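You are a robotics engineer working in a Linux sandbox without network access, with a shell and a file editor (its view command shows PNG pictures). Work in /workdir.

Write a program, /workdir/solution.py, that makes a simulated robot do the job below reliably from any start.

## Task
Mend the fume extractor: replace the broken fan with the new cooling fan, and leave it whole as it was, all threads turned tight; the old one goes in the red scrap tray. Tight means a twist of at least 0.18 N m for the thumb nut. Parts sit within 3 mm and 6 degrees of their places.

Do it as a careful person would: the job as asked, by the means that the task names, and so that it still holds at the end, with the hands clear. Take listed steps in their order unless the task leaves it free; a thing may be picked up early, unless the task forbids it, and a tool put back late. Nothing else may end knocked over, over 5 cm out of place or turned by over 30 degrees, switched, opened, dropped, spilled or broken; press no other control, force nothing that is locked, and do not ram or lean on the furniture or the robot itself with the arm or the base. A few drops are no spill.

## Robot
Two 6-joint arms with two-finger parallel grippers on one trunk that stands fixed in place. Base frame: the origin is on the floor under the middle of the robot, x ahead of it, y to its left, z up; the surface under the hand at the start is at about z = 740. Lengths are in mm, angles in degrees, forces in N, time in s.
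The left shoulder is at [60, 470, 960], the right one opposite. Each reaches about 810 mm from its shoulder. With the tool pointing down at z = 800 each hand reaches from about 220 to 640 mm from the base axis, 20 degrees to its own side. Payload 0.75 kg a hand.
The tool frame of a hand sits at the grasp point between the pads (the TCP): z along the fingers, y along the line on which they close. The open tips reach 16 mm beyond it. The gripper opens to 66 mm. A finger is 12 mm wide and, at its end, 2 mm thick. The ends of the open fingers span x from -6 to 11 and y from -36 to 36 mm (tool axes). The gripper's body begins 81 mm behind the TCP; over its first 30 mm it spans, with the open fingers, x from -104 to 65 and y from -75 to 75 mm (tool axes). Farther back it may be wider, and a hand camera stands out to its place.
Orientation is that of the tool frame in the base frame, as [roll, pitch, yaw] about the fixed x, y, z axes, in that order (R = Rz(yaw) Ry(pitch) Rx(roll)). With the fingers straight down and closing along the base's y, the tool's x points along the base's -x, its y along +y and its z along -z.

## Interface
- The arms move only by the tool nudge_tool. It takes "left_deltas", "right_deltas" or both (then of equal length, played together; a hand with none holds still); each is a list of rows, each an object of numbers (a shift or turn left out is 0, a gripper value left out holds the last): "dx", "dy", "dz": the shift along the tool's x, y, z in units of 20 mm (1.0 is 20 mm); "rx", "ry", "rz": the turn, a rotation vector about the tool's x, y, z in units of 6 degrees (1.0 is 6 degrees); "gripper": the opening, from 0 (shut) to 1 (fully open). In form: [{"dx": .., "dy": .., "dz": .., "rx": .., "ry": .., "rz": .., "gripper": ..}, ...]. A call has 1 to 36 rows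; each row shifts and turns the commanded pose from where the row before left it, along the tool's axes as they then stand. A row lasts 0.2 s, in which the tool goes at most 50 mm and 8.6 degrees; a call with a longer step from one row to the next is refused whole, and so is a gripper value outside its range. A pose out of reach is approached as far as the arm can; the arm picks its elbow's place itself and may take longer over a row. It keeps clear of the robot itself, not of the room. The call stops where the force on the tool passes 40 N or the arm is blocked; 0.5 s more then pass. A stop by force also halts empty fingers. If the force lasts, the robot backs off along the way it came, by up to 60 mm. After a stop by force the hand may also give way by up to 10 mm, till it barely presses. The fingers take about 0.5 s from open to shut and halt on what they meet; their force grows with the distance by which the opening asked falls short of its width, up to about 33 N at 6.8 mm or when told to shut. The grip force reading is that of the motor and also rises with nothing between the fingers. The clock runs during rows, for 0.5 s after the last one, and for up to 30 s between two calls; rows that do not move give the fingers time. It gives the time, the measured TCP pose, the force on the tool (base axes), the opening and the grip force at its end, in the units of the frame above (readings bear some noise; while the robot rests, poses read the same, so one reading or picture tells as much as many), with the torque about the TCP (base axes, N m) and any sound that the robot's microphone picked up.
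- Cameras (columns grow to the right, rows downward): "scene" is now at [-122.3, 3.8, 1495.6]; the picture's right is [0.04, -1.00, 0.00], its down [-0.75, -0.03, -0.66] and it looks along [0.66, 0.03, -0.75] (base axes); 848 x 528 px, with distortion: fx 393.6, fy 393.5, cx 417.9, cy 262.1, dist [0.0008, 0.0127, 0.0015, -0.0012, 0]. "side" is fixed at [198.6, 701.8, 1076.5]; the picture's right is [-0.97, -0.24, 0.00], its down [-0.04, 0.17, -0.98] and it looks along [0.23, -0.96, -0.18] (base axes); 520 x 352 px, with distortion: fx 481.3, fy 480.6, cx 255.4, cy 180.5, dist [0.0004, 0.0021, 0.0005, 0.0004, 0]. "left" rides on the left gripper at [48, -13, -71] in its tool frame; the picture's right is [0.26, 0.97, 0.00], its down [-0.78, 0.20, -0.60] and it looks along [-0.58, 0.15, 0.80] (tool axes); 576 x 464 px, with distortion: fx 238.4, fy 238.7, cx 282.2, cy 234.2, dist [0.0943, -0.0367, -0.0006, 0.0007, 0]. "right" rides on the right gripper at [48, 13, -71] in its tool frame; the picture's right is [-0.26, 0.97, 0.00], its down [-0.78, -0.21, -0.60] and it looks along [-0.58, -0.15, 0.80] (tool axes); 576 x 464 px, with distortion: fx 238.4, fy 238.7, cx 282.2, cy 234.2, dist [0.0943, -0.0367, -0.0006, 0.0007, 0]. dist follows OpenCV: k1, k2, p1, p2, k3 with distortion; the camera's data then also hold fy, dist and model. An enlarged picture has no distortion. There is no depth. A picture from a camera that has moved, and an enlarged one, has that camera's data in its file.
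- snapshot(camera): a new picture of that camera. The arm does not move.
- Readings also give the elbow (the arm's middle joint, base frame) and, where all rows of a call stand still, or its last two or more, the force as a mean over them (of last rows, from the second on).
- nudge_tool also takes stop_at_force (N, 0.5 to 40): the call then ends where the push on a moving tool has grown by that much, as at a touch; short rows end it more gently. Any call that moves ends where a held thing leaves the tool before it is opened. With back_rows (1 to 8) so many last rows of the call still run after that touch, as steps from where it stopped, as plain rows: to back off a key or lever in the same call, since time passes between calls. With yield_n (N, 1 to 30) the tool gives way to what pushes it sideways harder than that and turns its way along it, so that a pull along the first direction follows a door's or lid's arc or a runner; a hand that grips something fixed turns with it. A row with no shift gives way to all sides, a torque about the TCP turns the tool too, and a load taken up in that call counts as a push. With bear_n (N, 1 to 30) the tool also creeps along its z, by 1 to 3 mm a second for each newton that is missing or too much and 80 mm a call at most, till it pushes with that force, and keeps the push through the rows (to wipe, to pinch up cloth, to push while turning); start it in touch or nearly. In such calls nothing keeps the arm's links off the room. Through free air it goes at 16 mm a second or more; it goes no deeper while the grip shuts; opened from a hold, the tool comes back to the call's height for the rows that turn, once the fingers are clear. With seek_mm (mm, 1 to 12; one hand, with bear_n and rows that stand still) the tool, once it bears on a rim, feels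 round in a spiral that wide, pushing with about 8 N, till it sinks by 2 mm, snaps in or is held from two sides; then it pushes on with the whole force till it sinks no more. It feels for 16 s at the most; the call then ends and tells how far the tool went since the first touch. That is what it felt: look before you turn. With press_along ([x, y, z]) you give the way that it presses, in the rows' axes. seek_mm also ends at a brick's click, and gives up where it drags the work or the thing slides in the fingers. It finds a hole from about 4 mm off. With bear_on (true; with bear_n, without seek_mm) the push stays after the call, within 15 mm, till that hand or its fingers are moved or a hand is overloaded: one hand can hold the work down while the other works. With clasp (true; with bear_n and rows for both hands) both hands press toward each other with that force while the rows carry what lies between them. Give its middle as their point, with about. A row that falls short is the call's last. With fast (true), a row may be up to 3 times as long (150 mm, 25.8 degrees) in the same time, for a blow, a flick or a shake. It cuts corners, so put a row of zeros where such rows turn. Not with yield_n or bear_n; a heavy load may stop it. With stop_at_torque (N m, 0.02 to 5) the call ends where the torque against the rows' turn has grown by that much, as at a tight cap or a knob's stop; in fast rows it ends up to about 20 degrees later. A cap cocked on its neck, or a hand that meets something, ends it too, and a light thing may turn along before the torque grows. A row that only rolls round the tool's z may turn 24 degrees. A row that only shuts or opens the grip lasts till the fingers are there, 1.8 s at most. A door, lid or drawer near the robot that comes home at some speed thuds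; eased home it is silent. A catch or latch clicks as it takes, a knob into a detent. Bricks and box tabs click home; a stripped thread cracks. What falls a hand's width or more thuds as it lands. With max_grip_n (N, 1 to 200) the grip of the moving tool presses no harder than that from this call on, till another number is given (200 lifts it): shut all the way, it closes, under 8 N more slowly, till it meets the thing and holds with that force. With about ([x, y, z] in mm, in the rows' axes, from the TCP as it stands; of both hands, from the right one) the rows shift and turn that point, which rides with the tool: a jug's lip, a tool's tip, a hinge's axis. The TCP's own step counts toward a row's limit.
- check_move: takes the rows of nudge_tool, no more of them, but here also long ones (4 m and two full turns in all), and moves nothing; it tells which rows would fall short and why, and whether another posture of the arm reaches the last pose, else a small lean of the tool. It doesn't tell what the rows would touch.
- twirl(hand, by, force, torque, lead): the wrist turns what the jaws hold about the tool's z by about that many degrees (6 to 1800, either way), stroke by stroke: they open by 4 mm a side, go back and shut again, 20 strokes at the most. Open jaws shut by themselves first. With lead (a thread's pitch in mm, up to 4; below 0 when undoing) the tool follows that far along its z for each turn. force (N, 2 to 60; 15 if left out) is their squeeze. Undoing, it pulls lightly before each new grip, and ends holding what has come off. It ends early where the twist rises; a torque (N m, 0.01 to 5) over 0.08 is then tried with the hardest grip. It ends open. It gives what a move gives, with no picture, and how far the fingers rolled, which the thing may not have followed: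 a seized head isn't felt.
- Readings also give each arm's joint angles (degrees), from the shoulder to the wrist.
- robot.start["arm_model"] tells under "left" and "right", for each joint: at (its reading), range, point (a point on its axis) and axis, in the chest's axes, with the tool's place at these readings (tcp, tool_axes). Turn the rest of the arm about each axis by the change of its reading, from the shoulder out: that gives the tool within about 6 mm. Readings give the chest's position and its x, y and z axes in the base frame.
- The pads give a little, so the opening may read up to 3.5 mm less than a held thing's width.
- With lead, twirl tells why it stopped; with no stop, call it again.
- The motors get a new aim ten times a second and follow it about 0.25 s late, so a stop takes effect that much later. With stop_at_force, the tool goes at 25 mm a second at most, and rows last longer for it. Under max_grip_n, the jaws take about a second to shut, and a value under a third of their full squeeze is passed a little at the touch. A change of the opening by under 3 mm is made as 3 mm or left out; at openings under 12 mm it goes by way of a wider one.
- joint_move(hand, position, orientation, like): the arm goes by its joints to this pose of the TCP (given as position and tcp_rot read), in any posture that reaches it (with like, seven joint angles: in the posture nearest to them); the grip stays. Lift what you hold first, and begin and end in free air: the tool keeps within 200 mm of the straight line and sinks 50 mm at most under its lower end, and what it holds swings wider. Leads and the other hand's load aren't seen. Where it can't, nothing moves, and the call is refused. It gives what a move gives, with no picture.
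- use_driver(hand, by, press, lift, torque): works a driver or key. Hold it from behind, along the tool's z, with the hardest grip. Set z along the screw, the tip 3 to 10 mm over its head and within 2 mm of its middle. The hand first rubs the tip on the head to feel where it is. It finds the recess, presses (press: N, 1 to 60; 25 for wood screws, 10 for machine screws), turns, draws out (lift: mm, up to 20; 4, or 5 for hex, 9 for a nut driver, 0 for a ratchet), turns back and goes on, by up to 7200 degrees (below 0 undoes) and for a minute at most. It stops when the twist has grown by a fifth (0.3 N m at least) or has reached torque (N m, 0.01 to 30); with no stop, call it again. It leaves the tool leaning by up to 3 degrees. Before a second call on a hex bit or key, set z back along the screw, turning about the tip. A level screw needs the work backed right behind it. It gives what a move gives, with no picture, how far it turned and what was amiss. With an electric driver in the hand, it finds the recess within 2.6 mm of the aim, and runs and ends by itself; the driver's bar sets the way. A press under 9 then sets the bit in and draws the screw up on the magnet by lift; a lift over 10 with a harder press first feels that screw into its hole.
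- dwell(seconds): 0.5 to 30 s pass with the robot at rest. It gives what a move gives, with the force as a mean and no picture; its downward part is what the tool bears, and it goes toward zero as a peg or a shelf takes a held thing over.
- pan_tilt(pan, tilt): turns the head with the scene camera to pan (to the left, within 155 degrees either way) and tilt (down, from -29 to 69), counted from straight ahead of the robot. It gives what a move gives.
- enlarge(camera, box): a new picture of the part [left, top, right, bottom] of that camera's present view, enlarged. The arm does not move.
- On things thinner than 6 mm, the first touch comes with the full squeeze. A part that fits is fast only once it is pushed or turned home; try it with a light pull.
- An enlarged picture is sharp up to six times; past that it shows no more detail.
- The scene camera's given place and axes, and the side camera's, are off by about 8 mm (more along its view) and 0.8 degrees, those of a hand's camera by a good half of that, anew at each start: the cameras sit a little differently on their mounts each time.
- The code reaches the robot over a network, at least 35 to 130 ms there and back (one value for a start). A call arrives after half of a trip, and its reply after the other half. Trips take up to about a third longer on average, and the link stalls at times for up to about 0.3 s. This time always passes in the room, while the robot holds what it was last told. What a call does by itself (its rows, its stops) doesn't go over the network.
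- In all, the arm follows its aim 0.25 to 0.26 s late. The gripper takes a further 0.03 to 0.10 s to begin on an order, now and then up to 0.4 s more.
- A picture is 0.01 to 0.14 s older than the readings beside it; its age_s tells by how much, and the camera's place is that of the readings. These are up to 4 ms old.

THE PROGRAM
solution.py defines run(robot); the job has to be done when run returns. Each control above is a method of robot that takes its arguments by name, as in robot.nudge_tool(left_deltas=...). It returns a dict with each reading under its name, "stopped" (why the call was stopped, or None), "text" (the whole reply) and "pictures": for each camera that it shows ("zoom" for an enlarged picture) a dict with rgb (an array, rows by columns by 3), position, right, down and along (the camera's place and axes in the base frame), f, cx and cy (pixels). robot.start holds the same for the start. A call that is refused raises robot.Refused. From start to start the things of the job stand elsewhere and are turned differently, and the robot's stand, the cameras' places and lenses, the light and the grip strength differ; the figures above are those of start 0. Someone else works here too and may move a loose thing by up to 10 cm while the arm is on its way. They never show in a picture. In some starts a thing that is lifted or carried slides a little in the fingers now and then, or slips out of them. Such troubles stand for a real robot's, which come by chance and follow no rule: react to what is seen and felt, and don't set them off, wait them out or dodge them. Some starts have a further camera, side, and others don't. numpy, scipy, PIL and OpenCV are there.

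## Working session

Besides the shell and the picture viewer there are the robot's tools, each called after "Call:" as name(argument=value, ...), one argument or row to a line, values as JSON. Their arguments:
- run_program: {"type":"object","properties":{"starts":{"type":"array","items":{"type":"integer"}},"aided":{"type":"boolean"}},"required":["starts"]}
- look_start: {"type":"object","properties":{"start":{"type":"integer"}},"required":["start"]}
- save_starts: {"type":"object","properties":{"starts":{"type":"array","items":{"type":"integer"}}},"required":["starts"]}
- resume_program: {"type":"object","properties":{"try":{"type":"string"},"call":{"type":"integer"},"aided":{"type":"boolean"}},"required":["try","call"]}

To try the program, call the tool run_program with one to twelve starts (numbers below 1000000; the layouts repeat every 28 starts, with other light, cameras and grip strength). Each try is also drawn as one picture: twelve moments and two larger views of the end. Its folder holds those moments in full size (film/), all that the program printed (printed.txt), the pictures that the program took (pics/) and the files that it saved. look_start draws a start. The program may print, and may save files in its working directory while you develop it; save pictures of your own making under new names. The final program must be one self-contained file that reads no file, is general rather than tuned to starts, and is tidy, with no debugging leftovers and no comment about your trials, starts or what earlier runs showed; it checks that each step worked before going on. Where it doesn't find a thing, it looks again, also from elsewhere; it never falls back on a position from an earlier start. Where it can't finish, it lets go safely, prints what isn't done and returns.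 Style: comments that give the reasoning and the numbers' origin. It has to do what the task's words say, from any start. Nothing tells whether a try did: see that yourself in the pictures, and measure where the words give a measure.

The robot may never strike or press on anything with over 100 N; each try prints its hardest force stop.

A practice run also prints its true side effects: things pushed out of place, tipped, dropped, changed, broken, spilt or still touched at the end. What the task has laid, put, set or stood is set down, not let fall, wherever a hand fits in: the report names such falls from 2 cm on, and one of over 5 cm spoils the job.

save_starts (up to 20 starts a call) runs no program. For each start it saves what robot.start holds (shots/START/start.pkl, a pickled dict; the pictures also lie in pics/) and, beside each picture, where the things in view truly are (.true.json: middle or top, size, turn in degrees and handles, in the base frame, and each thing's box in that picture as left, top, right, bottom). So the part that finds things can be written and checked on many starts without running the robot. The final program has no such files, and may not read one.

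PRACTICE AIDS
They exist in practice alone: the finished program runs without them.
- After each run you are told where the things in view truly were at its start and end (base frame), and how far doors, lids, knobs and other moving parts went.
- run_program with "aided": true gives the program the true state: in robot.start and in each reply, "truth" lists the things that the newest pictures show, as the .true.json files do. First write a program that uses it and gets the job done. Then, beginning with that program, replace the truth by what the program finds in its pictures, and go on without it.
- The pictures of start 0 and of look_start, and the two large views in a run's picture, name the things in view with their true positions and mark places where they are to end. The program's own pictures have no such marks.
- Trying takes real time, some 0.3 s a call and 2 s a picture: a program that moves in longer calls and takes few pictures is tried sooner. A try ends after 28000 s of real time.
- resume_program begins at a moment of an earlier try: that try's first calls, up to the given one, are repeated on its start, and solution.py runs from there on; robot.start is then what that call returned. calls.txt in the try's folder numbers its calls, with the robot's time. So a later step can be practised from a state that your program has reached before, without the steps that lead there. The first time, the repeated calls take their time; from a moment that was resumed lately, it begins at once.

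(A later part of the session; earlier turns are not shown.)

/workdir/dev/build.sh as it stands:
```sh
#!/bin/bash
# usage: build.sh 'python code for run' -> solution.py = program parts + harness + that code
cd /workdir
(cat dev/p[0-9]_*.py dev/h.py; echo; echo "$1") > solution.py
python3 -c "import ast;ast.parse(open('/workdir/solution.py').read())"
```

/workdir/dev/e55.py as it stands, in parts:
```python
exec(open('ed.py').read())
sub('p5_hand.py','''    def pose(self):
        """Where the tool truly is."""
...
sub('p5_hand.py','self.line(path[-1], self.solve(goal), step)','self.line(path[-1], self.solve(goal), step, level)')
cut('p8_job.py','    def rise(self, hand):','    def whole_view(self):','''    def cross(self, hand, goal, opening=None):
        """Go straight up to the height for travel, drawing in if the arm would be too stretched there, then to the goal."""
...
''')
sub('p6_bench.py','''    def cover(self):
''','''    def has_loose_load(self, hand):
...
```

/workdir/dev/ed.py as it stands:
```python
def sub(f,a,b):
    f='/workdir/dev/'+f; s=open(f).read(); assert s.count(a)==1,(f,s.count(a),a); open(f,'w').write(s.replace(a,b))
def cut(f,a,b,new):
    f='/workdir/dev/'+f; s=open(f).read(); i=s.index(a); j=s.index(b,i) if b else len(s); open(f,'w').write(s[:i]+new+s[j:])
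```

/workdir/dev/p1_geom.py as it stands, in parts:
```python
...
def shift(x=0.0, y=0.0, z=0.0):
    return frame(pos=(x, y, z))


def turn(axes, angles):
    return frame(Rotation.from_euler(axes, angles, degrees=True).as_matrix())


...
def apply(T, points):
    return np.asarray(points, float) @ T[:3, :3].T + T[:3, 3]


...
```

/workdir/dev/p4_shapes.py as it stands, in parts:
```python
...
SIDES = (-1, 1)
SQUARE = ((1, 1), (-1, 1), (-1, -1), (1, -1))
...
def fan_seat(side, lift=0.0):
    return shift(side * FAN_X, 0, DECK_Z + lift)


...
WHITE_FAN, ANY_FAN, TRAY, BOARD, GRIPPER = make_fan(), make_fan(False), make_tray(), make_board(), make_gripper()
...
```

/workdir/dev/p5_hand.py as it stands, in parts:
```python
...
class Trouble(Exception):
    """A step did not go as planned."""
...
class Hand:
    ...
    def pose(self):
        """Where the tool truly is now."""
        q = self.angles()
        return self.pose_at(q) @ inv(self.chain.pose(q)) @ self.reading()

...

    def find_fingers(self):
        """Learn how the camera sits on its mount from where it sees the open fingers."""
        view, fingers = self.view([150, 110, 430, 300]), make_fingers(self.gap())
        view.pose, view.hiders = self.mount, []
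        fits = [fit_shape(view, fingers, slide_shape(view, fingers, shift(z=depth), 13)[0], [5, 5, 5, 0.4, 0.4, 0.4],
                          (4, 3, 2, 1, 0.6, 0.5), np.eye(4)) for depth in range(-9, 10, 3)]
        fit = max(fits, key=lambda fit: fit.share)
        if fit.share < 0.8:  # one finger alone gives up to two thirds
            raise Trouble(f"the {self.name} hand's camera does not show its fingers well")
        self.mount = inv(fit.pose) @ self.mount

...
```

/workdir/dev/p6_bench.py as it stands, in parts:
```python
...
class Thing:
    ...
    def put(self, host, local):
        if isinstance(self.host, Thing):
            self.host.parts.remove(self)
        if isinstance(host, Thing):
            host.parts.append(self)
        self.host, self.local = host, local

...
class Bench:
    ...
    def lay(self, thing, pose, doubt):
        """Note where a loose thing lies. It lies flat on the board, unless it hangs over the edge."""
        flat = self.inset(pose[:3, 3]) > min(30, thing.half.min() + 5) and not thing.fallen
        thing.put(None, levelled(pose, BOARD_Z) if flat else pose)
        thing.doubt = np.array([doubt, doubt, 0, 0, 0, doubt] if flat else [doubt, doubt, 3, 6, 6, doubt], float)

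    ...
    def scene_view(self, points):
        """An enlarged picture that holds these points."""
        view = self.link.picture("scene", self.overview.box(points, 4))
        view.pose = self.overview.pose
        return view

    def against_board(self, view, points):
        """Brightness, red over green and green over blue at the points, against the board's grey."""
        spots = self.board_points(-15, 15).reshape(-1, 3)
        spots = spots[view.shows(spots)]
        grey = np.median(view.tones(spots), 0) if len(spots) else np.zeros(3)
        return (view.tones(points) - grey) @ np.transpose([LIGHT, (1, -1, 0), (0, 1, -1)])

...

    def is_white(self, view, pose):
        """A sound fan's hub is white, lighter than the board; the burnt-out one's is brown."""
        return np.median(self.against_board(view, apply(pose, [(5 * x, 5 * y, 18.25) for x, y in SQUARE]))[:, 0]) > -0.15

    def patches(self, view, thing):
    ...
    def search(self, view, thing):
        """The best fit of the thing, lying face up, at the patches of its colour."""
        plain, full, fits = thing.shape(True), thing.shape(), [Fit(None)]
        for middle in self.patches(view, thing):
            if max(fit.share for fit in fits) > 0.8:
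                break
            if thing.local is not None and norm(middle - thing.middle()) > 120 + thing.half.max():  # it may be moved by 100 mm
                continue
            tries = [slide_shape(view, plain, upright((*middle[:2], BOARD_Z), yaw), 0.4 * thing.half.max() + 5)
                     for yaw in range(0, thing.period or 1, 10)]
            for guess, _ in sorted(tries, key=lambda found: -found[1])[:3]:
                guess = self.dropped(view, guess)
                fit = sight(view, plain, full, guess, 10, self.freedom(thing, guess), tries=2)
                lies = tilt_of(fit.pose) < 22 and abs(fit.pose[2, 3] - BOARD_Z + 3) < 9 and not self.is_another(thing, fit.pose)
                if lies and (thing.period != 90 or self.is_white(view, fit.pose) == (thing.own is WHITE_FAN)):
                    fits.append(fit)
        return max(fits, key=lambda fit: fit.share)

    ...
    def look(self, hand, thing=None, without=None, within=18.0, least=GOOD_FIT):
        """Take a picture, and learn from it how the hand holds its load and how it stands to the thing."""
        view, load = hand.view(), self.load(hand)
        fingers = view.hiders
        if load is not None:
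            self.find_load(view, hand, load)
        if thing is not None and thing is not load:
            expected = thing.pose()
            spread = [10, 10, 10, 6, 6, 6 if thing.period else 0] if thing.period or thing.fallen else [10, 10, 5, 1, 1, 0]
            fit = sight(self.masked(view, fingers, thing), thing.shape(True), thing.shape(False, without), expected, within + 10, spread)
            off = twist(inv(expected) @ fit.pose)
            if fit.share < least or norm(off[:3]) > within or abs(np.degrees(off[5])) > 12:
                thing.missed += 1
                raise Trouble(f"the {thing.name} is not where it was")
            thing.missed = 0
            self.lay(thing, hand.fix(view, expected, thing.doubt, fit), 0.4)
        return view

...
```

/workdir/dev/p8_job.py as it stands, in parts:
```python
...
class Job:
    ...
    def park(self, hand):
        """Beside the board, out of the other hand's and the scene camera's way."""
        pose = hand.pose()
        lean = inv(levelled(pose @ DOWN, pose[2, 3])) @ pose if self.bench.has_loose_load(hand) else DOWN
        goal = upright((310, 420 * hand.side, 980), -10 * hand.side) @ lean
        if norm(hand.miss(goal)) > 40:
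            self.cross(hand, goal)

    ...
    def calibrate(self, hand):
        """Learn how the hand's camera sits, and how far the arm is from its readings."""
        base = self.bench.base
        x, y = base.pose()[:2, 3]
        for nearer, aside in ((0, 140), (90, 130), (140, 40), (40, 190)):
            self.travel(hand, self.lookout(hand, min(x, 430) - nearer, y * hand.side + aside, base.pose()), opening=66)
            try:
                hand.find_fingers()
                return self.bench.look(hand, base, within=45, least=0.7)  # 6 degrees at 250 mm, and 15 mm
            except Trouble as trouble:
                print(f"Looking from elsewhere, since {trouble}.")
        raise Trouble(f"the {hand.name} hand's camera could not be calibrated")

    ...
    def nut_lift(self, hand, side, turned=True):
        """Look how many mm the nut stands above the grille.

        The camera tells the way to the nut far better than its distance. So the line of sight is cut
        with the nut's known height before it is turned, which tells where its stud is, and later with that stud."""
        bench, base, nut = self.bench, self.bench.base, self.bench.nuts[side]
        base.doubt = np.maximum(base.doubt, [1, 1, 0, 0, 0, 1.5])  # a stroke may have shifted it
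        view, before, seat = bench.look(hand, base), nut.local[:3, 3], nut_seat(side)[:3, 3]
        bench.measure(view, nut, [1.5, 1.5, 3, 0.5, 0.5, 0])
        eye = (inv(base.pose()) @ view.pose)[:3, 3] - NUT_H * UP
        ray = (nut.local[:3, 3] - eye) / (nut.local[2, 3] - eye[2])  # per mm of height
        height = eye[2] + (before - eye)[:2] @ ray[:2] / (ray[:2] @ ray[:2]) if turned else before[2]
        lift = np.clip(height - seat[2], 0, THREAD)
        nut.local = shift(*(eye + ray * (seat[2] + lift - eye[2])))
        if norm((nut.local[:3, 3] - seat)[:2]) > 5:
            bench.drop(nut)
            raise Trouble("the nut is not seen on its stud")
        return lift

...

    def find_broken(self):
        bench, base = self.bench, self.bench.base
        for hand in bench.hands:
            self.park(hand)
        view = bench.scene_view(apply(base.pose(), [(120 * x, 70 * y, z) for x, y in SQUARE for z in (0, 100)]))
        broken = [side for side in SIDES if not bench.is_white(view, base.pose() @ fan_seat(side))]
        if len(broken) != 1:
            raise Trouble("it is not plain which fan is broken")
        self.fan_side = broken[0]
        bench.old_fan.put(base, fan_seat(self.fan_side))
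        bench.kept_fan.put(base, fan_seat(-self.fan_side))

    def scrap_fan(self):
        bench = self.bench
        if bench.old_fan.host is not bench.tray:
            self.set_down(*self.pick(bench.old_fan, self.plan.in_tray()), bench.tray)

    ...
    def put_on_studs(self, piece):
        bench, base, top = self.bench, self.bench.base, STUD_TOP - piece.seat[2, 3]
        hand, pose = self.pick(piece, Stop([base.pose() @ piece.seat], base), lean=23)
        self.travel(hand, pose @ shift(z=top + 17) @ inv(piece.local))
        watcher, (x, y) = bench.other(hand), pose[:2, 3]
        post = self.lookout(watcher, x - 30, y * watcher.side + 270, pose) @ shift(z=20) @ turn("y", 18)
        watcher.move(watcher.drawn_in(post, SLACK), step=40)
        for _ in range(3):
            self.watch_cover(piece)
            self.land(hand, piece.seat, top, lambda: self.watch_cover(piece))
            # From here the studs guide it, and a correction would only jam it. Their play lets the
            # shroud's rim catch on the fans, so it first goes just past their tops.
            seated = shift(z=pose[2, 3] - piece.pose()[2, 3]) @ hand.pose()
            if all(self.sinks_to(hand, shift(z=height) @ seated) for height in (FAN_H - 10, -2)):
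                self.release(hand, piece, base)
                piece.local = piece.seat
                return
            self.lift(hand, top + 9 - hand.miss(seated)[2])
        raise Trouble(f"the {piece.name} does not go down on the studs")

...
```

```bash
cd /workdir/dev; cat h.py; cat t44.py; cat off.py; sed -n 1,80p p7_plan.py
```

```text
# ---- development harness
import pickle, json, os, traceback, sys
np.set_printoptions(precision=1, suppress=True, linewidth=220)
def tw(T): v=twist(T); v[3:]=np.degrees(v[3:]); return v
CALLS=[0]; TRUTH={}; LOG=open('log.txt','w'); NOW=[0]; NV=[0]
def log(*a): print('[%d %.0f]'%(CALLS[0],NOW[0]),*a,file=LOG,flush=True)
_call=Link.call
def _counted(self,name,**a):
    CALLS[0]+=1
    r=_call(self,name,**a); NOW[0]=self.state['time_s']
    for t in r.get('truth',[]):
        if 'centre' in t and 'yaw' in t and not any(w in t['name'] for w in ('leaflet','cloth')): TRUTH.setdefault(CALLS[0],[]).append((t['name'].split()[-1] if 'broken' not in t['name'] else 'broken',[int(c) for c in t['centre']],t['yaw'],t['tilt']))
    if name=='nudge_tool':
        h='left' if 'left_deltas' in a else 'right'; rows=a[h+'_deltas']
        extra=[l for l in r['text'].split('\n') if l and not l.startswith(('left','right','chest','head','time','stops so far'))]; extra=[e.replace('; the commanded pose is now the measured one','') for e in extra]
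        log(' ',h[0],len(rows),[round(x['gripper']*66) for x in rows if 'gripper' in x] or '',np.array(r[h+'_position']),'F',np.array(r[h+'_wrist_force']),'Tz',r[h+'_torque'][2],'gap',r[h+'_finger_gap'],'q6 %.1f'%r[h+'_joint angles'][-1] if abs(r[h+'_torque'][2])>0.12 else '',extra or '')
        if extra and not any(w in str(extra) for w in ('torque grew','first touch','stopped in row')): print('!',CALLS[0],str(extra)[:80])
    return r
Link.call=_counted
_sight=sight
def sight(view,plain,full,guess,reach,spread,**k):
    f=_sight(view,plain,full,guess,reach,spread,**k); fr=sys._getframe(1)
    t=fr.f_locals.get('part') or (fr.f_locals.get('load') if fr.f_locals.get('load') is not None and reach==6 else fr.f_locals.get('thing'))
    if fr.f_code.co_name=='watch_cover': t=fr.f_locals['piece' if reach==8 else 'base']
    if fr.f_code.co_name=='recognise': RECO.append((f.count,round(f.share,2),int(np.degrees(np.arccos(np.clip(f.pose[2,2],-1,1)))),int(f.pose[2,3]))); return f
    log('   fit',fr.f_code.co_name,getattr(t,'name',''),'%.2f'%f.share,f.count,tw(inv(guess)@f.pose))
    if f.share<0.7 and fr.f_code.co_name!='search' or KEEP:
        NV[0]+=1
        pickle.dump(dict(pic=dict(rgb=view.rgb,f=view.f[0],fy=view.f[1],cx=view.c[0],cy=view.c[1],dist=view.dist,position=view.pose[:3,3],right=view.pose[:3,0],down=view.pose[:3,1],along=view.pose[:3,2]),hiders=[(s.blocks,p) for s,p in view.hiders],full=full.__dict__,plain=plain.__dict__,guess=guess,pose=f.pose,reach=reach,spread=spread),open('v%04d_%d.pkl'%(CALLS[0],NV[0]),'wb'))
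    return f
KEEP=False; RECO=[]
def _wrap(cls,name,after=None):
    f=getattr(cls,name)
    def g(self,*a,**k):
        if after is None: log(name,*[x.name for x in a if hasattr(x,'name')])
        r=f(self,*a,**k)
        if after: after(self,a,r)
        return r
    setattr(cls,name,g)
for n in ('grasp','release','set_down','land','slide','survey','tighten','spin_on','lift','stand_back','retrieve','put_on_studs'): _wrap(Job,n)
_wrap(Hand,'fix',lambda h,a,r:log('   err',h.name,np.degrees(h.error[:6]),h.error[6:]))
_wrap(Hand,'find_fingers',lambda h,a,r:log('   fingers',r,tw(h.mount)))
_wrap(Job,'nut_lift',lambda j,a,r:log('   LIFT %.1f'%r,(inv(nut_seat(a[1]))@j.bench.nuts[a[1]].local)[:2,3]))
_wrap(Planner,'choose',lambda p,a,r:log('   choose',a[0].name,r and (r[0].name,'lean %.0f'%np.degrees(np.arcsin(-r[1][2,0])),[np.r_[P[:3,3],yaw_of(P)] for P in r[2]])))
_wrap(Planner,'working_pose',lambda p,a,r:log('   working',r is not None and np.r_[r[:2,3],yaw_of(r)]))
_wrap(Hand,'seek')
_wrap(Bench,'find_load',lambda b,a,r:log('   load',tw(inv(DOWN)@a[2].local)[:3]*[-1,1,-1],'tilt %.0f'%tilt_of(a[2].local)))
SEEN={}
def _obs(b,a,r):
    if CALLS[0] in TRUTH:
        new=[t for t in TRUTH[CALLS[0]] if t[0] not in ('board',) and t not in SEEN.get(t[0],[])]
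        for n in set(t[0] for t in new): SEEN[n]=[t for t in TRUTH[CALLS[0]] if t[0]==n]
        if new: log('   T',' '.join('%s%s/%g/%g'%(t[0],str(t[1]).replace(' ',''),t[2],t[3]) for t in new))
_wrap(Bench,'look',_obs); _wrap(Job,'watch_cover',lambda j,a,r:(log('   rel',tw(inv(j.bench.base.pose()@a[0].seat)@a[0].pose())),_obs(j,a,r)))
def _reco(b,a,r):
    view,t,pt=a; NV[0]+=1; _obs(b,a,r); log('   RECO',t.name,pt,r is not None and np.r_[apply(r,t.height/2*UP),yaw_of(r),np.degrees(np.arccos(np.clip(r[2,2],-1,1)))],sorted(RECO)[::-1][:9:4]); RECO.clear()
    pickle.dump(dict(pic=dict(rgb=view.rgb,f=view.f[0],fy=view.f[1],cx=view.c[0],cy=view.c[1],dist=view.dist,position=view.pose[:3,3],right=view.pose[:3,0],down=view.pose[:3,1],along=view.pose[:3,2]),hiders=[(s.blocks,p) for s,p in view.hiders],full=t.shape().__dict__,name=t.name,point=pt,pose=shift(*pt) if r is None else r),open('r%04d.pkl'%CALLS[0],'wb'))
_rec=Bench.recognise; _wrap(Bench,"recognise",_reco)
# saboteur: lets go of a carried thing in mid-move
SAB={}; STEP=[0]; JOB=[None]; _play=Hand.play
def _sab(self,path,opening=None,**o):
    b=JOB[0].bench if JOB[0] else None; t=b and b.load(self); k=STEP[0]
    if SAB.get(k) and t is not None and t is not b.base and not any(np.isscalar(e) for e in path) and sys._getframe(2).f_code.co_name!='comes_off':
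        if SAB[k]>len(path): SAB[k]-=len(path)
        else:
            n=SAB.pop(k); log('SABOTAGE',t.name,sys._getframe(2).f_code.co_name); print('[sab %s %d]'%(t.name,CALLS[0]),end=' ')
            if n>2: _play(self,path[:n-2])
            plan=[];aim=self.aim
            for e in path[max(n-2,0):n+2]: plan+=self.rows(aim,e); aim=e
            rows=[r for r,_ in plan]; rows[min(1,len(rows)-1)]['gripper']=min(1,(self.gap()+9)/66); rows+=[{'dx':0.0}]*4+[{'gripper':0.0}]
            self.link.call('nudge_tool',**{self.name+'_deltas':rows[:36]}); self.rebase(); raise Trouble('sabotage')
    return _play(self,path,opening,**o)
Hand.play=_sab
def state(job): return ' '.join('%s%s'%(t.name.split()[0],np.r_[t.pose()[:3,3],yaw_of(t.pose())].round().astype(int)) for t in job.bench.things if t.local is not None)
def save(job,k):
    b=job.bench; b.link.call('dwell',seconds=0.5); idx=lambda h:None if h is None else ('h',b.hands.index(h)) if isinstance(h,Hand) else ('t',b.things.index(h))
    o=b.overview
    pickle.dump(dict(k=k,calls=CALLS[0],pictures={n:dict(p,rgb=np.asarray(p['rgb'])//255) for n,p in START[0]['pictures'].items() if n in ('left','right')},start={n:v for n,v in START[0].items() if n!='pictures'},hands=[{n:v for n,v in h.__dict__.items() if n not in('link','chain','camera')} for h in b.hands],things=[(idx(t.host),t.local,t.doubt) for t in b.things],board=b.board,overview=o.__dict__,job={n:v for n,v in job.__dict__.items() if n not in('bench','plan')}),open('ck%d.pk'%k,'wb'))
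START=[None]
def load_job(robot,path):
    d=pickle.load(open('/workdir/runs/'+path,'rb')); 
    class R: start=dict(d['start'],pictures=d.get('pictures') or pickle.load(open('/workdir/shots/%s/start.pkl'%path.split('/')[0].split('start')[1],'rb'))['pictures'])
    START[0]=R.start; job=Job(R); b=job.bench; b.link.robot=robot; b.link.state=robot.start; CALLS[0]=d['calls']
    for h,v in zip(b.hands,d['hands']): h.__dict__.update(v)
    for t,(i,local,doubt) in zip(b.things,d['things']): t.put(None if i is None else (b.hands if i[0]=='h' else b.things)[i[1]],local); t.doubt=doubt
    b.board=d['board']; b.overview=View.__new__(View); b.overview.__dict__.update(d['overview']); job.__dict__.update(d['job'])
    return job,d['k']
def run_steps(robot,path=None,last=99):
    if path: job,first=load_job(robot,path)
    else: job,first=Job(robot),0; START[0]=robot.start
    for k,(name,step) in list(enumerate(job.steps()))[first:last]:
        log('STEP',k,name); STEP[0]=k; JOB[0]=job
        def logged():
            try: return step()
            except Exception: log(traceback.format_exc()); print('(%d)'%CALLS[0],end=' '); raise
        rec=Job.recover
        def lrec():
            try: return rec(job)
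            except Exception: log(traceback.format_exc()); print('(%d)'%CALLS[0],end=' '); raise
        job.recover=lrec
        try: job.attempt(logged); del job.recover
        except Exception as e:
            print('FAILED',k,name,CALLS[0],repr(e)); log(traceback.format_exc()); print(state(job))
            try: job.give_up()
            except Exception as e: print('give_up crashed',repr(e))
            return job
        save(job,k+1); log('DONE',state(job)); log('CK %d@%d'%(k+1,CALLS[0]))
    print('all done',CALLS[0]); return job
exec(open('/workdir/dev/t42.py').read().split("if __name__")[0])
import time
data=pickle.load(open('/workdir/dev/fingerset.pk','rb')); fingers=make_fingers(65.9); out=[]
def F(v,g): return fit_shape(v, fingers, g, [5, 5, 5, 0.4, 0.4, 0.4],(4, 3, 2, 1, 0.6, 0.5), np.eye(4))
for run,c,p,_ in data[int(sys.argv[1])::2]:
    v=view(p); side=1 if v.pose[1,2]<0 else -1
    v.pose=shift(48, -13*side, -71) @ turn("xyz", [-36.64, 0, 90 - 14.84*side])
    old=[F(v,slide_shape(v, fingers, shift(z=d), 13)[0]) for d in range(-9, 10, 3)]
    t=time.time()
    sl=[slide_shape(v, fingers, shift(z=d), 13)[0] for d in range(-15, 16, 3)]
    new=[F(v,s) for s in sl]
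    grid=[F(v,shift(x,y,z)) for x in (-6,0,6) for y in (-6,-2,2,6) for z in (-12,-6,0,6,12)]
    b=lambda fs:max(fs,key=lambda f:f.share)
    o,n,g=b(old),b(new),b(grid); out.append((run,c,[(f.share,tw(f.pose)) for f in (o,n,g)],time.time()-t))
pickle.dump(out,open('/workdir/dev/fo%s.pk'%sys.argv[1],'wb'))
# offline: load a checkpoint without a robot
import glob,os
os.chdir('/tmp')
exec(''.join(open(f).read() for f in sorted(glob.glob('/workdir/dev/p[0-9]_*.py')))+open('/workdir/dev/h.py').read())
class NoRobot: start=None
def ck(path):
    job,k=load_job(NoRobot,path); d=pickle.load(open('/workdir/runs/'+path,'rb')); job.bench.link.state=d['start']; return job


# ----------------------------------------------------------------------------------------------
# Choosing hands, grips and places
# ----------------------------------------------------------------------------------------------

TRAVEL_Z = 900.0  # the nuts' tops are at 849, and a held part hangs up to 25 mm under the TCP
NUT_GRIP = shift(z=21) @ DOWN  # on the nut's axis, the fingertips 5 mm above what it stands on
SLACK = 13.0  # nearer to its full stretch than this, the arm is hard to steer


def grip_at(lean, x=0.0, z=13.0):
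    """The tool's pose on a flat-sided thing. A lean about the closing line adds 3 mm of reach a degree."""
    return shift(x, 0, z) @ DOWN @ turn("y", lean) @ shift(*-PAD)


LEANS = (0, 8, -8, 16, -16, 23, -23, 30, -30, 36, -36, 40, -40)  # at 40 the gripper's body is 12 mm above the board
# The whole extractor is held by its shroud, anywhere along it.
SLIDE_GRIPS = [turn("z", side) @ grip_at(lean, x, DECK_Z + 13)
               for lean in (0, 12, -12, 24, -24) for x in (0, -25, 25, -50, 50) for side in (0, 180)]


def strain(tool):
    """What a lean counts against a grip, on the scale of the planner's other scores."""
    return (tilt_of(tool) / 16) ** 2


def raised(tools):
    tools = np.array(tools)
    tools[..., 2, 3] = np.maximum(tools[..., 2, 3], TRAVEL_Z)
    return tools


class Stop:
    """A place where a thing is to be taken or left: the poses that will do, and what it sits on there."""

    def __init__(self, poses, host=None, costs=0.0, room=15.0):
        self.poses, self.host, self.costs, self.room = np.array(poses), host, costs, room


class Planner:
    def __init__(self, bench):
        self.bench = bench

    def opening(self, thing):
        """The fingers' gap around a thing: 5 mm or more a side, as far as the gripper opens."""
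        return {0: 38.0, 90: 62.0, 180: 66.0}[thing.period]

    def grips(self, thing, most=36):
        """From all its like sides, those that lean by so many degrees at most. On a low thing the fingers go deeper."""
        height = thing.half[0] if thing.tip == 90 else 13 if thing.height > NUT_H else 10
        return [inv(thing.tipped(thing.tip)) @ turn("z", side) @ grip_at(lean, z=height) for lean in LEANS if abs(lean) <= most
                for side in range(0, 360, 180 if thing.tip == 90 else thing.period or 30)]

    def obstacles(self, *without):
        return np.vstack([np.zeros((0, 3))] + [apply(t.pose(), t.shape().tops) for t in self.bench.roots(without)])

    def ease(self, hand, tools):
        """0 for poses of the tool that the hand comes down on with ease, less for others, minus infinity if it can't."""
        slack = np.minimum(hand.slack(tools), hand.slack(raised(tools)))
        bend, roll = hand.posture(tools)
        able = (slack > SLACK) & (np.abs(roll) < 160) & (bend > 30) & (bend < 105)  # a straight wrist would whirl
        able &= tools[..., 2, 2] < -np.cos(np.radians(max(LEANS) + 3))
        cramped = np.maximum(300 - tools[..., 0, 3], 0) / 40  # near the trunk
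        return np.where(able, -(np.maximum(40 - slack, 0) / 22) ** 2 - (roll / 220) ** 2 - cramped ** 2, -np.inf)

    def rate(self, hand, thing, grip, stop):
        """How well each pose of the stop suits this grip: by reach, and by room for fingers and gripper."""
        tools = stop.poses @ grip
        scores = self.ease(hand, tools) - stop.costs
        if stop.host is self.bench.base and thing.period:  # there, only the sides along the extractor are free
            scores[np.abs(tools[:, :3, 1] @ stop.host.pose()[:3, 1]) < 0.9] = -np.inf
        able = np.isfinite(scores)
        if able.any():
            others = self.obstacles(thing, stop.host)
            room = make_jaws(self.opening(thing)).clearance(tools[able], others)
            if stop.host is not None:
                others = np.vstack([others, apply(stop.host.pose(), stop.host.shape().tops)])
            above = np.minimum(GRIPPER.clearance(tools[able], others), GRIPPER.clearance(grip[None], thing.shape().tops))
            crowding = np.maximum(1 - room / stop.room, 0) ** 2 + np.maximum(1 - above / 15, 0) ** 2
```

```bash
cd /workdir/dev; sed -n 80,270p p7_plan.py
```

```text
            crowding = np.maximum(1 - room / stop.room, 0) ** 2 + np.maximum(1 - above / 15, 0) ** 2
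            scores[able] -= np.where((room > 1) & (above > 4), 4 * crowding, np.inf)
        return scores

    def choose(self, thing, grips, *stops, hands=None):
        """The best hand and grip for all these stops, with the thing's pose at each; None if there is none."""
        best, choice = -np.inf, None
        if any(len(stop.poses) == 0 for stop in stops):
            return None
        for hand in hands or self.bench.hands:
            for grip in grips:
                total, poses = -strain(stops[0].poses[0] @ grip), []
                for stop in stops:
                    if total > best:
                        scores = self.rate(hand, thing, grip, stop)
                        total += scores.max()
                        poses.append(stop.poses[np.argmax(scores)])
                if total > best:
                    best, choice = total, (hand, grip, poses)
        return choice

    def fetch(self, thing, grips, stop):
        """The same for taking the thing from where it is now to the stop."""
        return self.choose(thing, grips, Stop([thing.pose()], thing.host), stop)

    def in_tray(self):
        tray = self.bench.tray
        return Stop([tray.pose() @ shift(z=TRAY_FLOOR) @ turn("z", a) for a in range(0, 360, 15)], tray)

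    def on_pegs(self, side):
        return Stop(self.bench.new_fan.turns(self.bench.base.pose() @ fan_seat(side)), self.bench.base)

    def kept_free(self, thing):
        """The nuts come off first, but the cover has fewer spots to choose from, so they leave it its best one."""
        stack = self.bench.stack
        choice = thing.period == 0 and stack.host is self.bench.base and self.fetch(stack, self.grips(stack), self.aside(stack))
        return [apply(choice[2][1], STACK.tops)] if choice else []

    def room(self, thing, poses, *more):
        """How far the thing would stay from all others at these poses; 0 where it wouldn't be on the board.

        Room is short when the cover has come apart, so a layer's ends may then overhang."""
        half = np.minimum(thing.half, 35) if thing in self.bench.layers else thing.half
        corners = np.array([[sx * half[0], sy * half[1], 0, 1] for sx, sy in SQUARE])
        on_board = self.bench.inset((corners @ poses.transpose(0, 2, 1))[..., :3]).min(1) > 8
        column, room = Shape(), np.zeros(len(poses))
        column.block(*thing.half, 3 if thing.period else NUT_R, -20, 120)
        room[on_board] = column.clearance(poses[on_board], np.vstack([self.obstacles(thing), self.bench.clutter, *more]))
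        return room

    def free_spots(self, thing, near):
        """The places on the board where the whole thing has room, the nearer to a point the better."""
        middles = self.bench.board_points(-10, 20).reshape(-1, 3)
        turned = [levelled(self.bench.board, 0)[:3, :3] @ turn("z", a)[:3, :3] for a in range(0, 360, 30)]
        poses = np.array([frame(rot, middle) for middle in middles for rot in turned])
        room = self.room(thing, poses, *self.kept_free(thing))
        costs = np.linalg.norm(poses[:, :2, 3] - near[:2], axis=1) / 100 + 3 * np.maximum(1 - room / 45, 0) ** 2
        return Stop(poses[room > 5] @ thing.tipped(thing.tip), costs=costs[room > 5], room=35)

    def aside(self, thing):
        """Where a thing may be left for now, face up or nearer to that. One grip turns it by 80 degrees at most.

        It is twice as wide as thick, so it stays on its side if let go within 22 degrees of that, and else drops on a face.
        The board hasn't room for three layers, so they are piled with the one on top that goes back first."""
        upper = [layer for layer in self.bench.layers if thing in self.bench.layers and layer.seat[2, 3] > thing.seat[2, 3]]
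        for pile in upper:
            if pile.host is None and not pile.fallen and all(part in upper for part in pile.parts):
                return Stop(thing.turns(levelled(pile.pose(), pile.top())), pile)
        spots = self.free_spots(thing, thing.pose()[:3, 3])
        ends = {0: [0], 90: [20, 35, 50], 180: [100, -100, 105, -105]}[thing.tip]
        return Stop(np.vstack([spots.poses @ inv(thing.tipped(thing.tip)) @ thing.tipped(end) for end in ends]),
                    costs=np.concatenate([spots.costs + abs(end) / 30 for end in ends]), room=spots.room)

    def relay(self, thing, grips, stop):
        """The first leg on the way to a stop that no single grip gets the thing to, by one or two free spots."""
        middle = (thing.pose()[:3, 3] + stop.poses[np.argmin(stop.costs), :3, 3]) / 2
        for _ in range(2):
            spots = self.free_spots(thing, middle)
            if len(spots.poses) == 0:
                break
            onward = np.full(len(spots.poses), -np.inf)
            for hand in self.bench.hands:
                for grip in grips:
                    score = self.rate(hand, thing, grip, stop).max() - strain(spots.poses[0] @ grip)
                    if np.isfinite(score):
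                        onward = np.maximum(onward, score + self.rate(hand, thing, grip, spots))
            stop, grips = Stop(spots.poses, costs=-onward, room=25), self.grips(thing)
            choice = self.fetch(thing, grips, stop)
            if choice is not None:
                return choice
        raise Trouble(f"no hand can bring the {thing.name} to its place")

    def drag_plan(self, thing):
        """Hand, the tool's pose with its shut tips on the thing, and the way to draw them.

        What leans is drawn downhill, a layer that stands on edge is tipped face up, and else it goes away from its neighbours."""
        pose, middle, others = thing.pose(), thing.middle(), self.obstacles(thing)
        offsets = (middle - others[others[:, 2] > middle[2]])[:, :2]
        way = np.r_[unit(np.sum(offsets / np.sum(offsets ** 2, 1, keepdims=True) ** 2, 0)), 0]
        if thing.period == 180 and tilt_of(pose) > 20:
            way = unit(pose[:3, 2] * [1, 1, 0]) * (1 if tilt_of(pose) < 78 else -1)
        way = way * (45 if thing.period == 180 else 20)
        rise = np.min(np.r_[thing.half, thing.height / 2] / np.maximum(np.abs(pose[2, :3]), 1e-3))
        tools = np.array([upright(middle + rise * UP, yaw) @ DOWN @ turn("y", lean) @ shift(-PAD[0], 0, -TIP)
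                          for yaw in range(0, 360, 15) for lean in LEANS])
        room = np.minimum(make_jaws(0).clearance(tools, others), GRIPPER.clearance(tools, others))
        costs = np.where(room > 0, [strain(tool) for tool in tools] - np.minimum(room, 10) / 3, np.inf)
        scores = np.array([self.ease(hand, tools) + self.ease(hand, shift(*way) @ tools) - costs for hand in self.bench.hands])
        if not np.isfinite(scores.max()):
            raise Trouble(f"no hand can get at the {thing.name}")
        k, best = np.unravel_index(np.argmax(scores), scores.shape)
        return self.bench.hands[k], tools[best], way

    def slide_plan(self, goal):
        """Hand, grip and the poses on the way for sliding the extractor to the goal; None if it can't be done."""
        base = self.bench.base
        way = np.array([between(base.pose(), goal, share) for share in np.linspace(0, 1, 7)])
        room = BASE.clearance(way, self.obstacles(base) * [1, 1, 0] + (BOARD_Z + 20) * UP)
        if room.min() < min(10, room[0] - 1, room[-1] - 1):
            return None
        best, choice = -np.inf, None
        for hand in self.bench.hands:
            for grip in SLIDE_GRIPS:
                total = -strain(grip) - (grip[0, 3] / 60) ** 2
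                if total + self.ease(hand, way @ grip).min() > best:
                    total += self.rate(hand, base, grip, Stop(way)).min()
                    if total > best:
                        best, choice = total, (hand, grip)
        return choice

    def fans_get_through(self, pose):
        """Whether the hands could change either fan if the extractor stood open here, give or take 5 degrees."""
        bench, base = self.bench, self.bench.base
        now, parts, base.parts = base.local, base.parts, []
        try:
            for side, yaw in SQUARE:
                base.local = pose @ turn("z", 5 * yaw)
                bench.old_fan.put(base, fan_seat(side))
                for fan, lean, stop in ((bench.old_fan, 36, self.in_tray()), (bench.new_fan, 23, self.on_pegs(side))):
                    if self.fetch(fan, self.grips(fan, lean), stop) is None:
                        self.relay(fan, self.grips(fan, lean), stop)
            return True
        except Trouble:
            return False
        finally:
            bench.old_fan.put(None, None)
            base.local, base.parts = now, parts

    def working_pose(self):
        """Where the extractor should stand for the repair, as near as may be to where it does.

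        A nut needs an upright tool, which only reaches 580 mm; the cover and the fans allow a lean."""
        bench, base = self.bench, self.bench.base
        now = base.pose()
        poses = np.array([now] + [upright((x, y, BOARD_Z), yaw_of(now) + a) for x in range(340, 500, 10)
                                  for y in range(-100, 181, 10) for a in range(-120, 121, 10)])

        def easiest(seat, grips, left_cost=0.0, right_cost=0.0):
            return np.max([self.ease(hand, poses @ seat @ turn("z", side) @ grip) - strain(grip) - cost
                           for hand, cost in zip(bench.hands, (left_cost, right_cost))
                           for grip in grips for side in (0, 180)], 0)
        # The tray and the new fan crowd the right side: the cover had best go to the left one, and
        # the right hand had best change the fan. A lean the other way would put its camera on a stud.
        scores = easiest(bench.stack.seat, [grip_at(lean) for lean in (0, 8, -8, 16, -16)], right_cost=3)
        for side in SIDES:
            scores += 1.5 * easiest(nut_seat(side), [NUT_GRIP])
            scores += 0.6 * easiest(fan_seat(side), [grip_at(lean) for lean in (0, 8, 16, 23)], left_cost=5)
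        corners = np.array([[90 * sx, 42 * sy, 0, 1] for sx, sy in SQUARE])
        overhang = np.maximum(-bench.inset((corners @ poses.transpose(0, 2, 1))[..., :3]).min(1), 0)
        turned = np.abs(wrap(np.degrees(np.arctan2(poses[:, 1, 0], poses[:, 0, 0])) - yaw_of(now)))
        scores[1:] -= (1.0 + np.linalg.norm(poses[:, :2, 3] - now[:2, 3], axis=1) / 100 + turned / 60 + overhang / 25)[1:]
        scores[bench.inset(poses[:, :3, 3]) < 35] = -np.inf
        ranked = [k for k in np.argsort(-scores) if np.isfinite(scores[k])]
        room = BASE.clearance(poses[ranked], self.obstacles(base) * [1, 1, 0] + (BOARD_Z + 20) * UP)
        scores[ranked] -= np.where(room > 10, np.maximum(1 - room / 40, 0) * 2, np.inf)
        blocking = []  # poses in which it stands in the fans' way
        for k in np.argsort(-scores)[:600]:
            if np.isfinite(scores[k]) and not any(near(poses[k], pose, 15, 15) for pose in blocking if k):
                if k == 0 or self.slide_plan(poses[k]):
                    if self.fans_get_through(poses[k]):
                        return poses[k]
                    blocking.append(poses[k])
        return blocking[0] if blocking else None
```

```bash
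cd /workdir/dev; cat > e56.py <<'EOF'
from ed import *
sub('p5_hand.py','''    def find_fingers(self):
        """Learn how the camera sits on its mount from where it sees the open fingers."""''','''    def find_fingers(self, least):
        """Learn how the camera sits on its mount from where it sees the open fingers, if that share of their edges fits."""''')
sub('p5_hand.py','for depth in range(-9, 10, 3)]','for depth in range(-15, 16, 3)]')
sub('p5_hand.py','''        if fit.share < 0.8:  # one finger alone gives up to two thirds
''','''        if fit.share < least:
''')
sub('p8_job.py','''        for nearer, aside in ((0, 140), (90, 130), (140, 40), (40, 190)):
''','''        # Against a plain background over 0.92 of the fingers' edges fit; with the camera 3 mm out, up to 0.85 still do.
        for nearer, aside, least in ((0, 140, 0.92), (90, 130, 0.9), (140, 40, 0.88), (40, 190, 0.85)):
''')
sub('p8_job.py','hand.find_fingers()','hand.find_fingers(least)')
sub('p8_job.py','np.maximum(base.doubt, [1, 1, 0, 0, 0, 1.5])  # a stroke','np.maximum(base.doubt, [4, 4, 0, 0, 0, 3])  # a stroke')
sub('p6_bench.py','''            expected = thing.pose()
            spread''','''            expected, within = thing.pose(), within + 12 * min(thing.missed, 2)  # it may be the arm that is out
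            spread''')
sub('p6_bench.py','''            thing.missed = 0
            self.lay(thing, hand.fix''','''            hand.doubt[6:, 6:] += np.eye(3) * 10 ** 2 * bool(thing.missed)
            thing.missed = 0
            self.lay(thing, hand.fix''')
sub('p6_bench.py','''    def is_white(self, view, pose):
        """A sound fan's hub is white, lighter than the board; the burnt-out one's is brown."""
        return np.median(self.against_board(view, apply(pose, [(5 * x, 5 * y, 18.25) for x, y in SQUARE]))[:, 0]) > -0.15
''','''    def hub_light(self, view, pose):
        """Against the board, a sound fan's white hub is about 0.45 lighter, and the burnt-out one's brown as much darker."""
        return np.median(self.against_board(view, apply(pose, [(5 * x, 5 * y, 18.25) for x, y in SQUARE]))[:, 0])
''')
sub('p6_bench.py','self.is_white(view, fit.pose) == (thing.own is WHITE_FAN)','(self.hub_light(view, fit.pose) > -0.15) == (thing.own is WHITE_FAN)')
cut('p8_job.py','    def find_broken(self):','    def scrap_fan','''    def note_fans(self, side):
        self.fan_side = side
        self.bench.old_fan.put(self.bench.base, fan_seat(side))
        self.bench.kept_fan.put(self.bench.base, fan_seat(-side))

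    def find_broken(self):
        bench, base = self.bench, self.bench.base
        self.note_fans(1)  # either way round, their frames are part of what the open extractor looks like
        for hand in bench.hands:
            self.park(hand)
        view = bench.scene_view(apply(base.pose(), [(120 * x, 70 * y, z) for x, y in SQUARE for z in (0, 100)]))
        light = {side: bench.hub_light(view, base.pose() @ fan_seat(side)) for side in SIDES}
        if abs(light[1] - light[-1]) < 0.5 or max(light.values()) < 0:
            raise Trouble("it is not plain which fan is broken")
        self.note_fans(min(light, key=light.get))

''')
sub('p8_job.py','@ shift(z=20) @ turn("y", 18)','@ shift(z=20) @ turn("y", -6)')
EOF
python3 e56.py; grep -n "is_white" *.py | grep -v "^e[0-9]\|^t[0-9]"; ./build.sh 'def run(robot): run_steps(robot)'; cat t45.py | head -40; ls /workdir/runs | tail -5
```

```text
exec(open('/workdir/dev/off.py').read())
import sys
runs=['057_start207','057_start211','057_start233','049_start98','049_start102','049_start99','049_start96','049_start107']
jobs=[ck(r+'/ck8.pk') for r in runs]
for dist,dz,lean in [(270,20,18),(270,20,8),(270,20,0),(270,20,-8),(270,0,8),(270,0,0),(270,-20,8),(270,-20,0),(250,0,4),(250,-20,4)]:
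  row=[]
  for job in jobs:
    b=job.bench; base=b.base; pose=base.pose()@b.stack.seat; x,y=pose[:2,3]
    hand,grip,_=job.plan.fetch(b.stack,job.plan.grips(b.stack,23),Stop([pose],base)); w=b.other(hand)
    post=w.drawn_in(job.lookout(w,x-30,y*w.side+dist,pose)@shift(z=dz)@turn('y',lean),SLACK)
    v=w.camera; v.pose=post@w.mount; P=pose@shift(z=63); tool=P@grip
    own=[(make_jaws(66),inv(w.mount)),(make_jaws(57).joined(GRIPPER),inv(v.pose)@tool)]
    v.hiders=own; n1=len(visible_edges(v,STACK,inv(v.pose)@P)[0])
    v.hiders=own+[(STACK.grown(2),inv(v.pose)@P)]; n2=len(visible_edges(v,base.shape(),inv(v.pose)@base.pose())[0])
    try: q=w.solve(post); ok='%d'%q[4]
    except Trouble: ok='X'
    corners=lambda T:apply(T,[(a,c,d) for a in np.linspace(-104,65,4) for c in np.linspace(-75,75,4) for d in (-81,-150,-230)])
    gap=np.linalg.norm(corners(post)[:,None]-corners(tool)[None],axis=-1).min()
    row.append('%s %d/%d q%s g%d'%(w.name[0],n1,n2,ok,gap))
  print(dist,dz,lean,' | '.join(row))
056_start205
057_start205
057_start207
057_start211
057_start233
```

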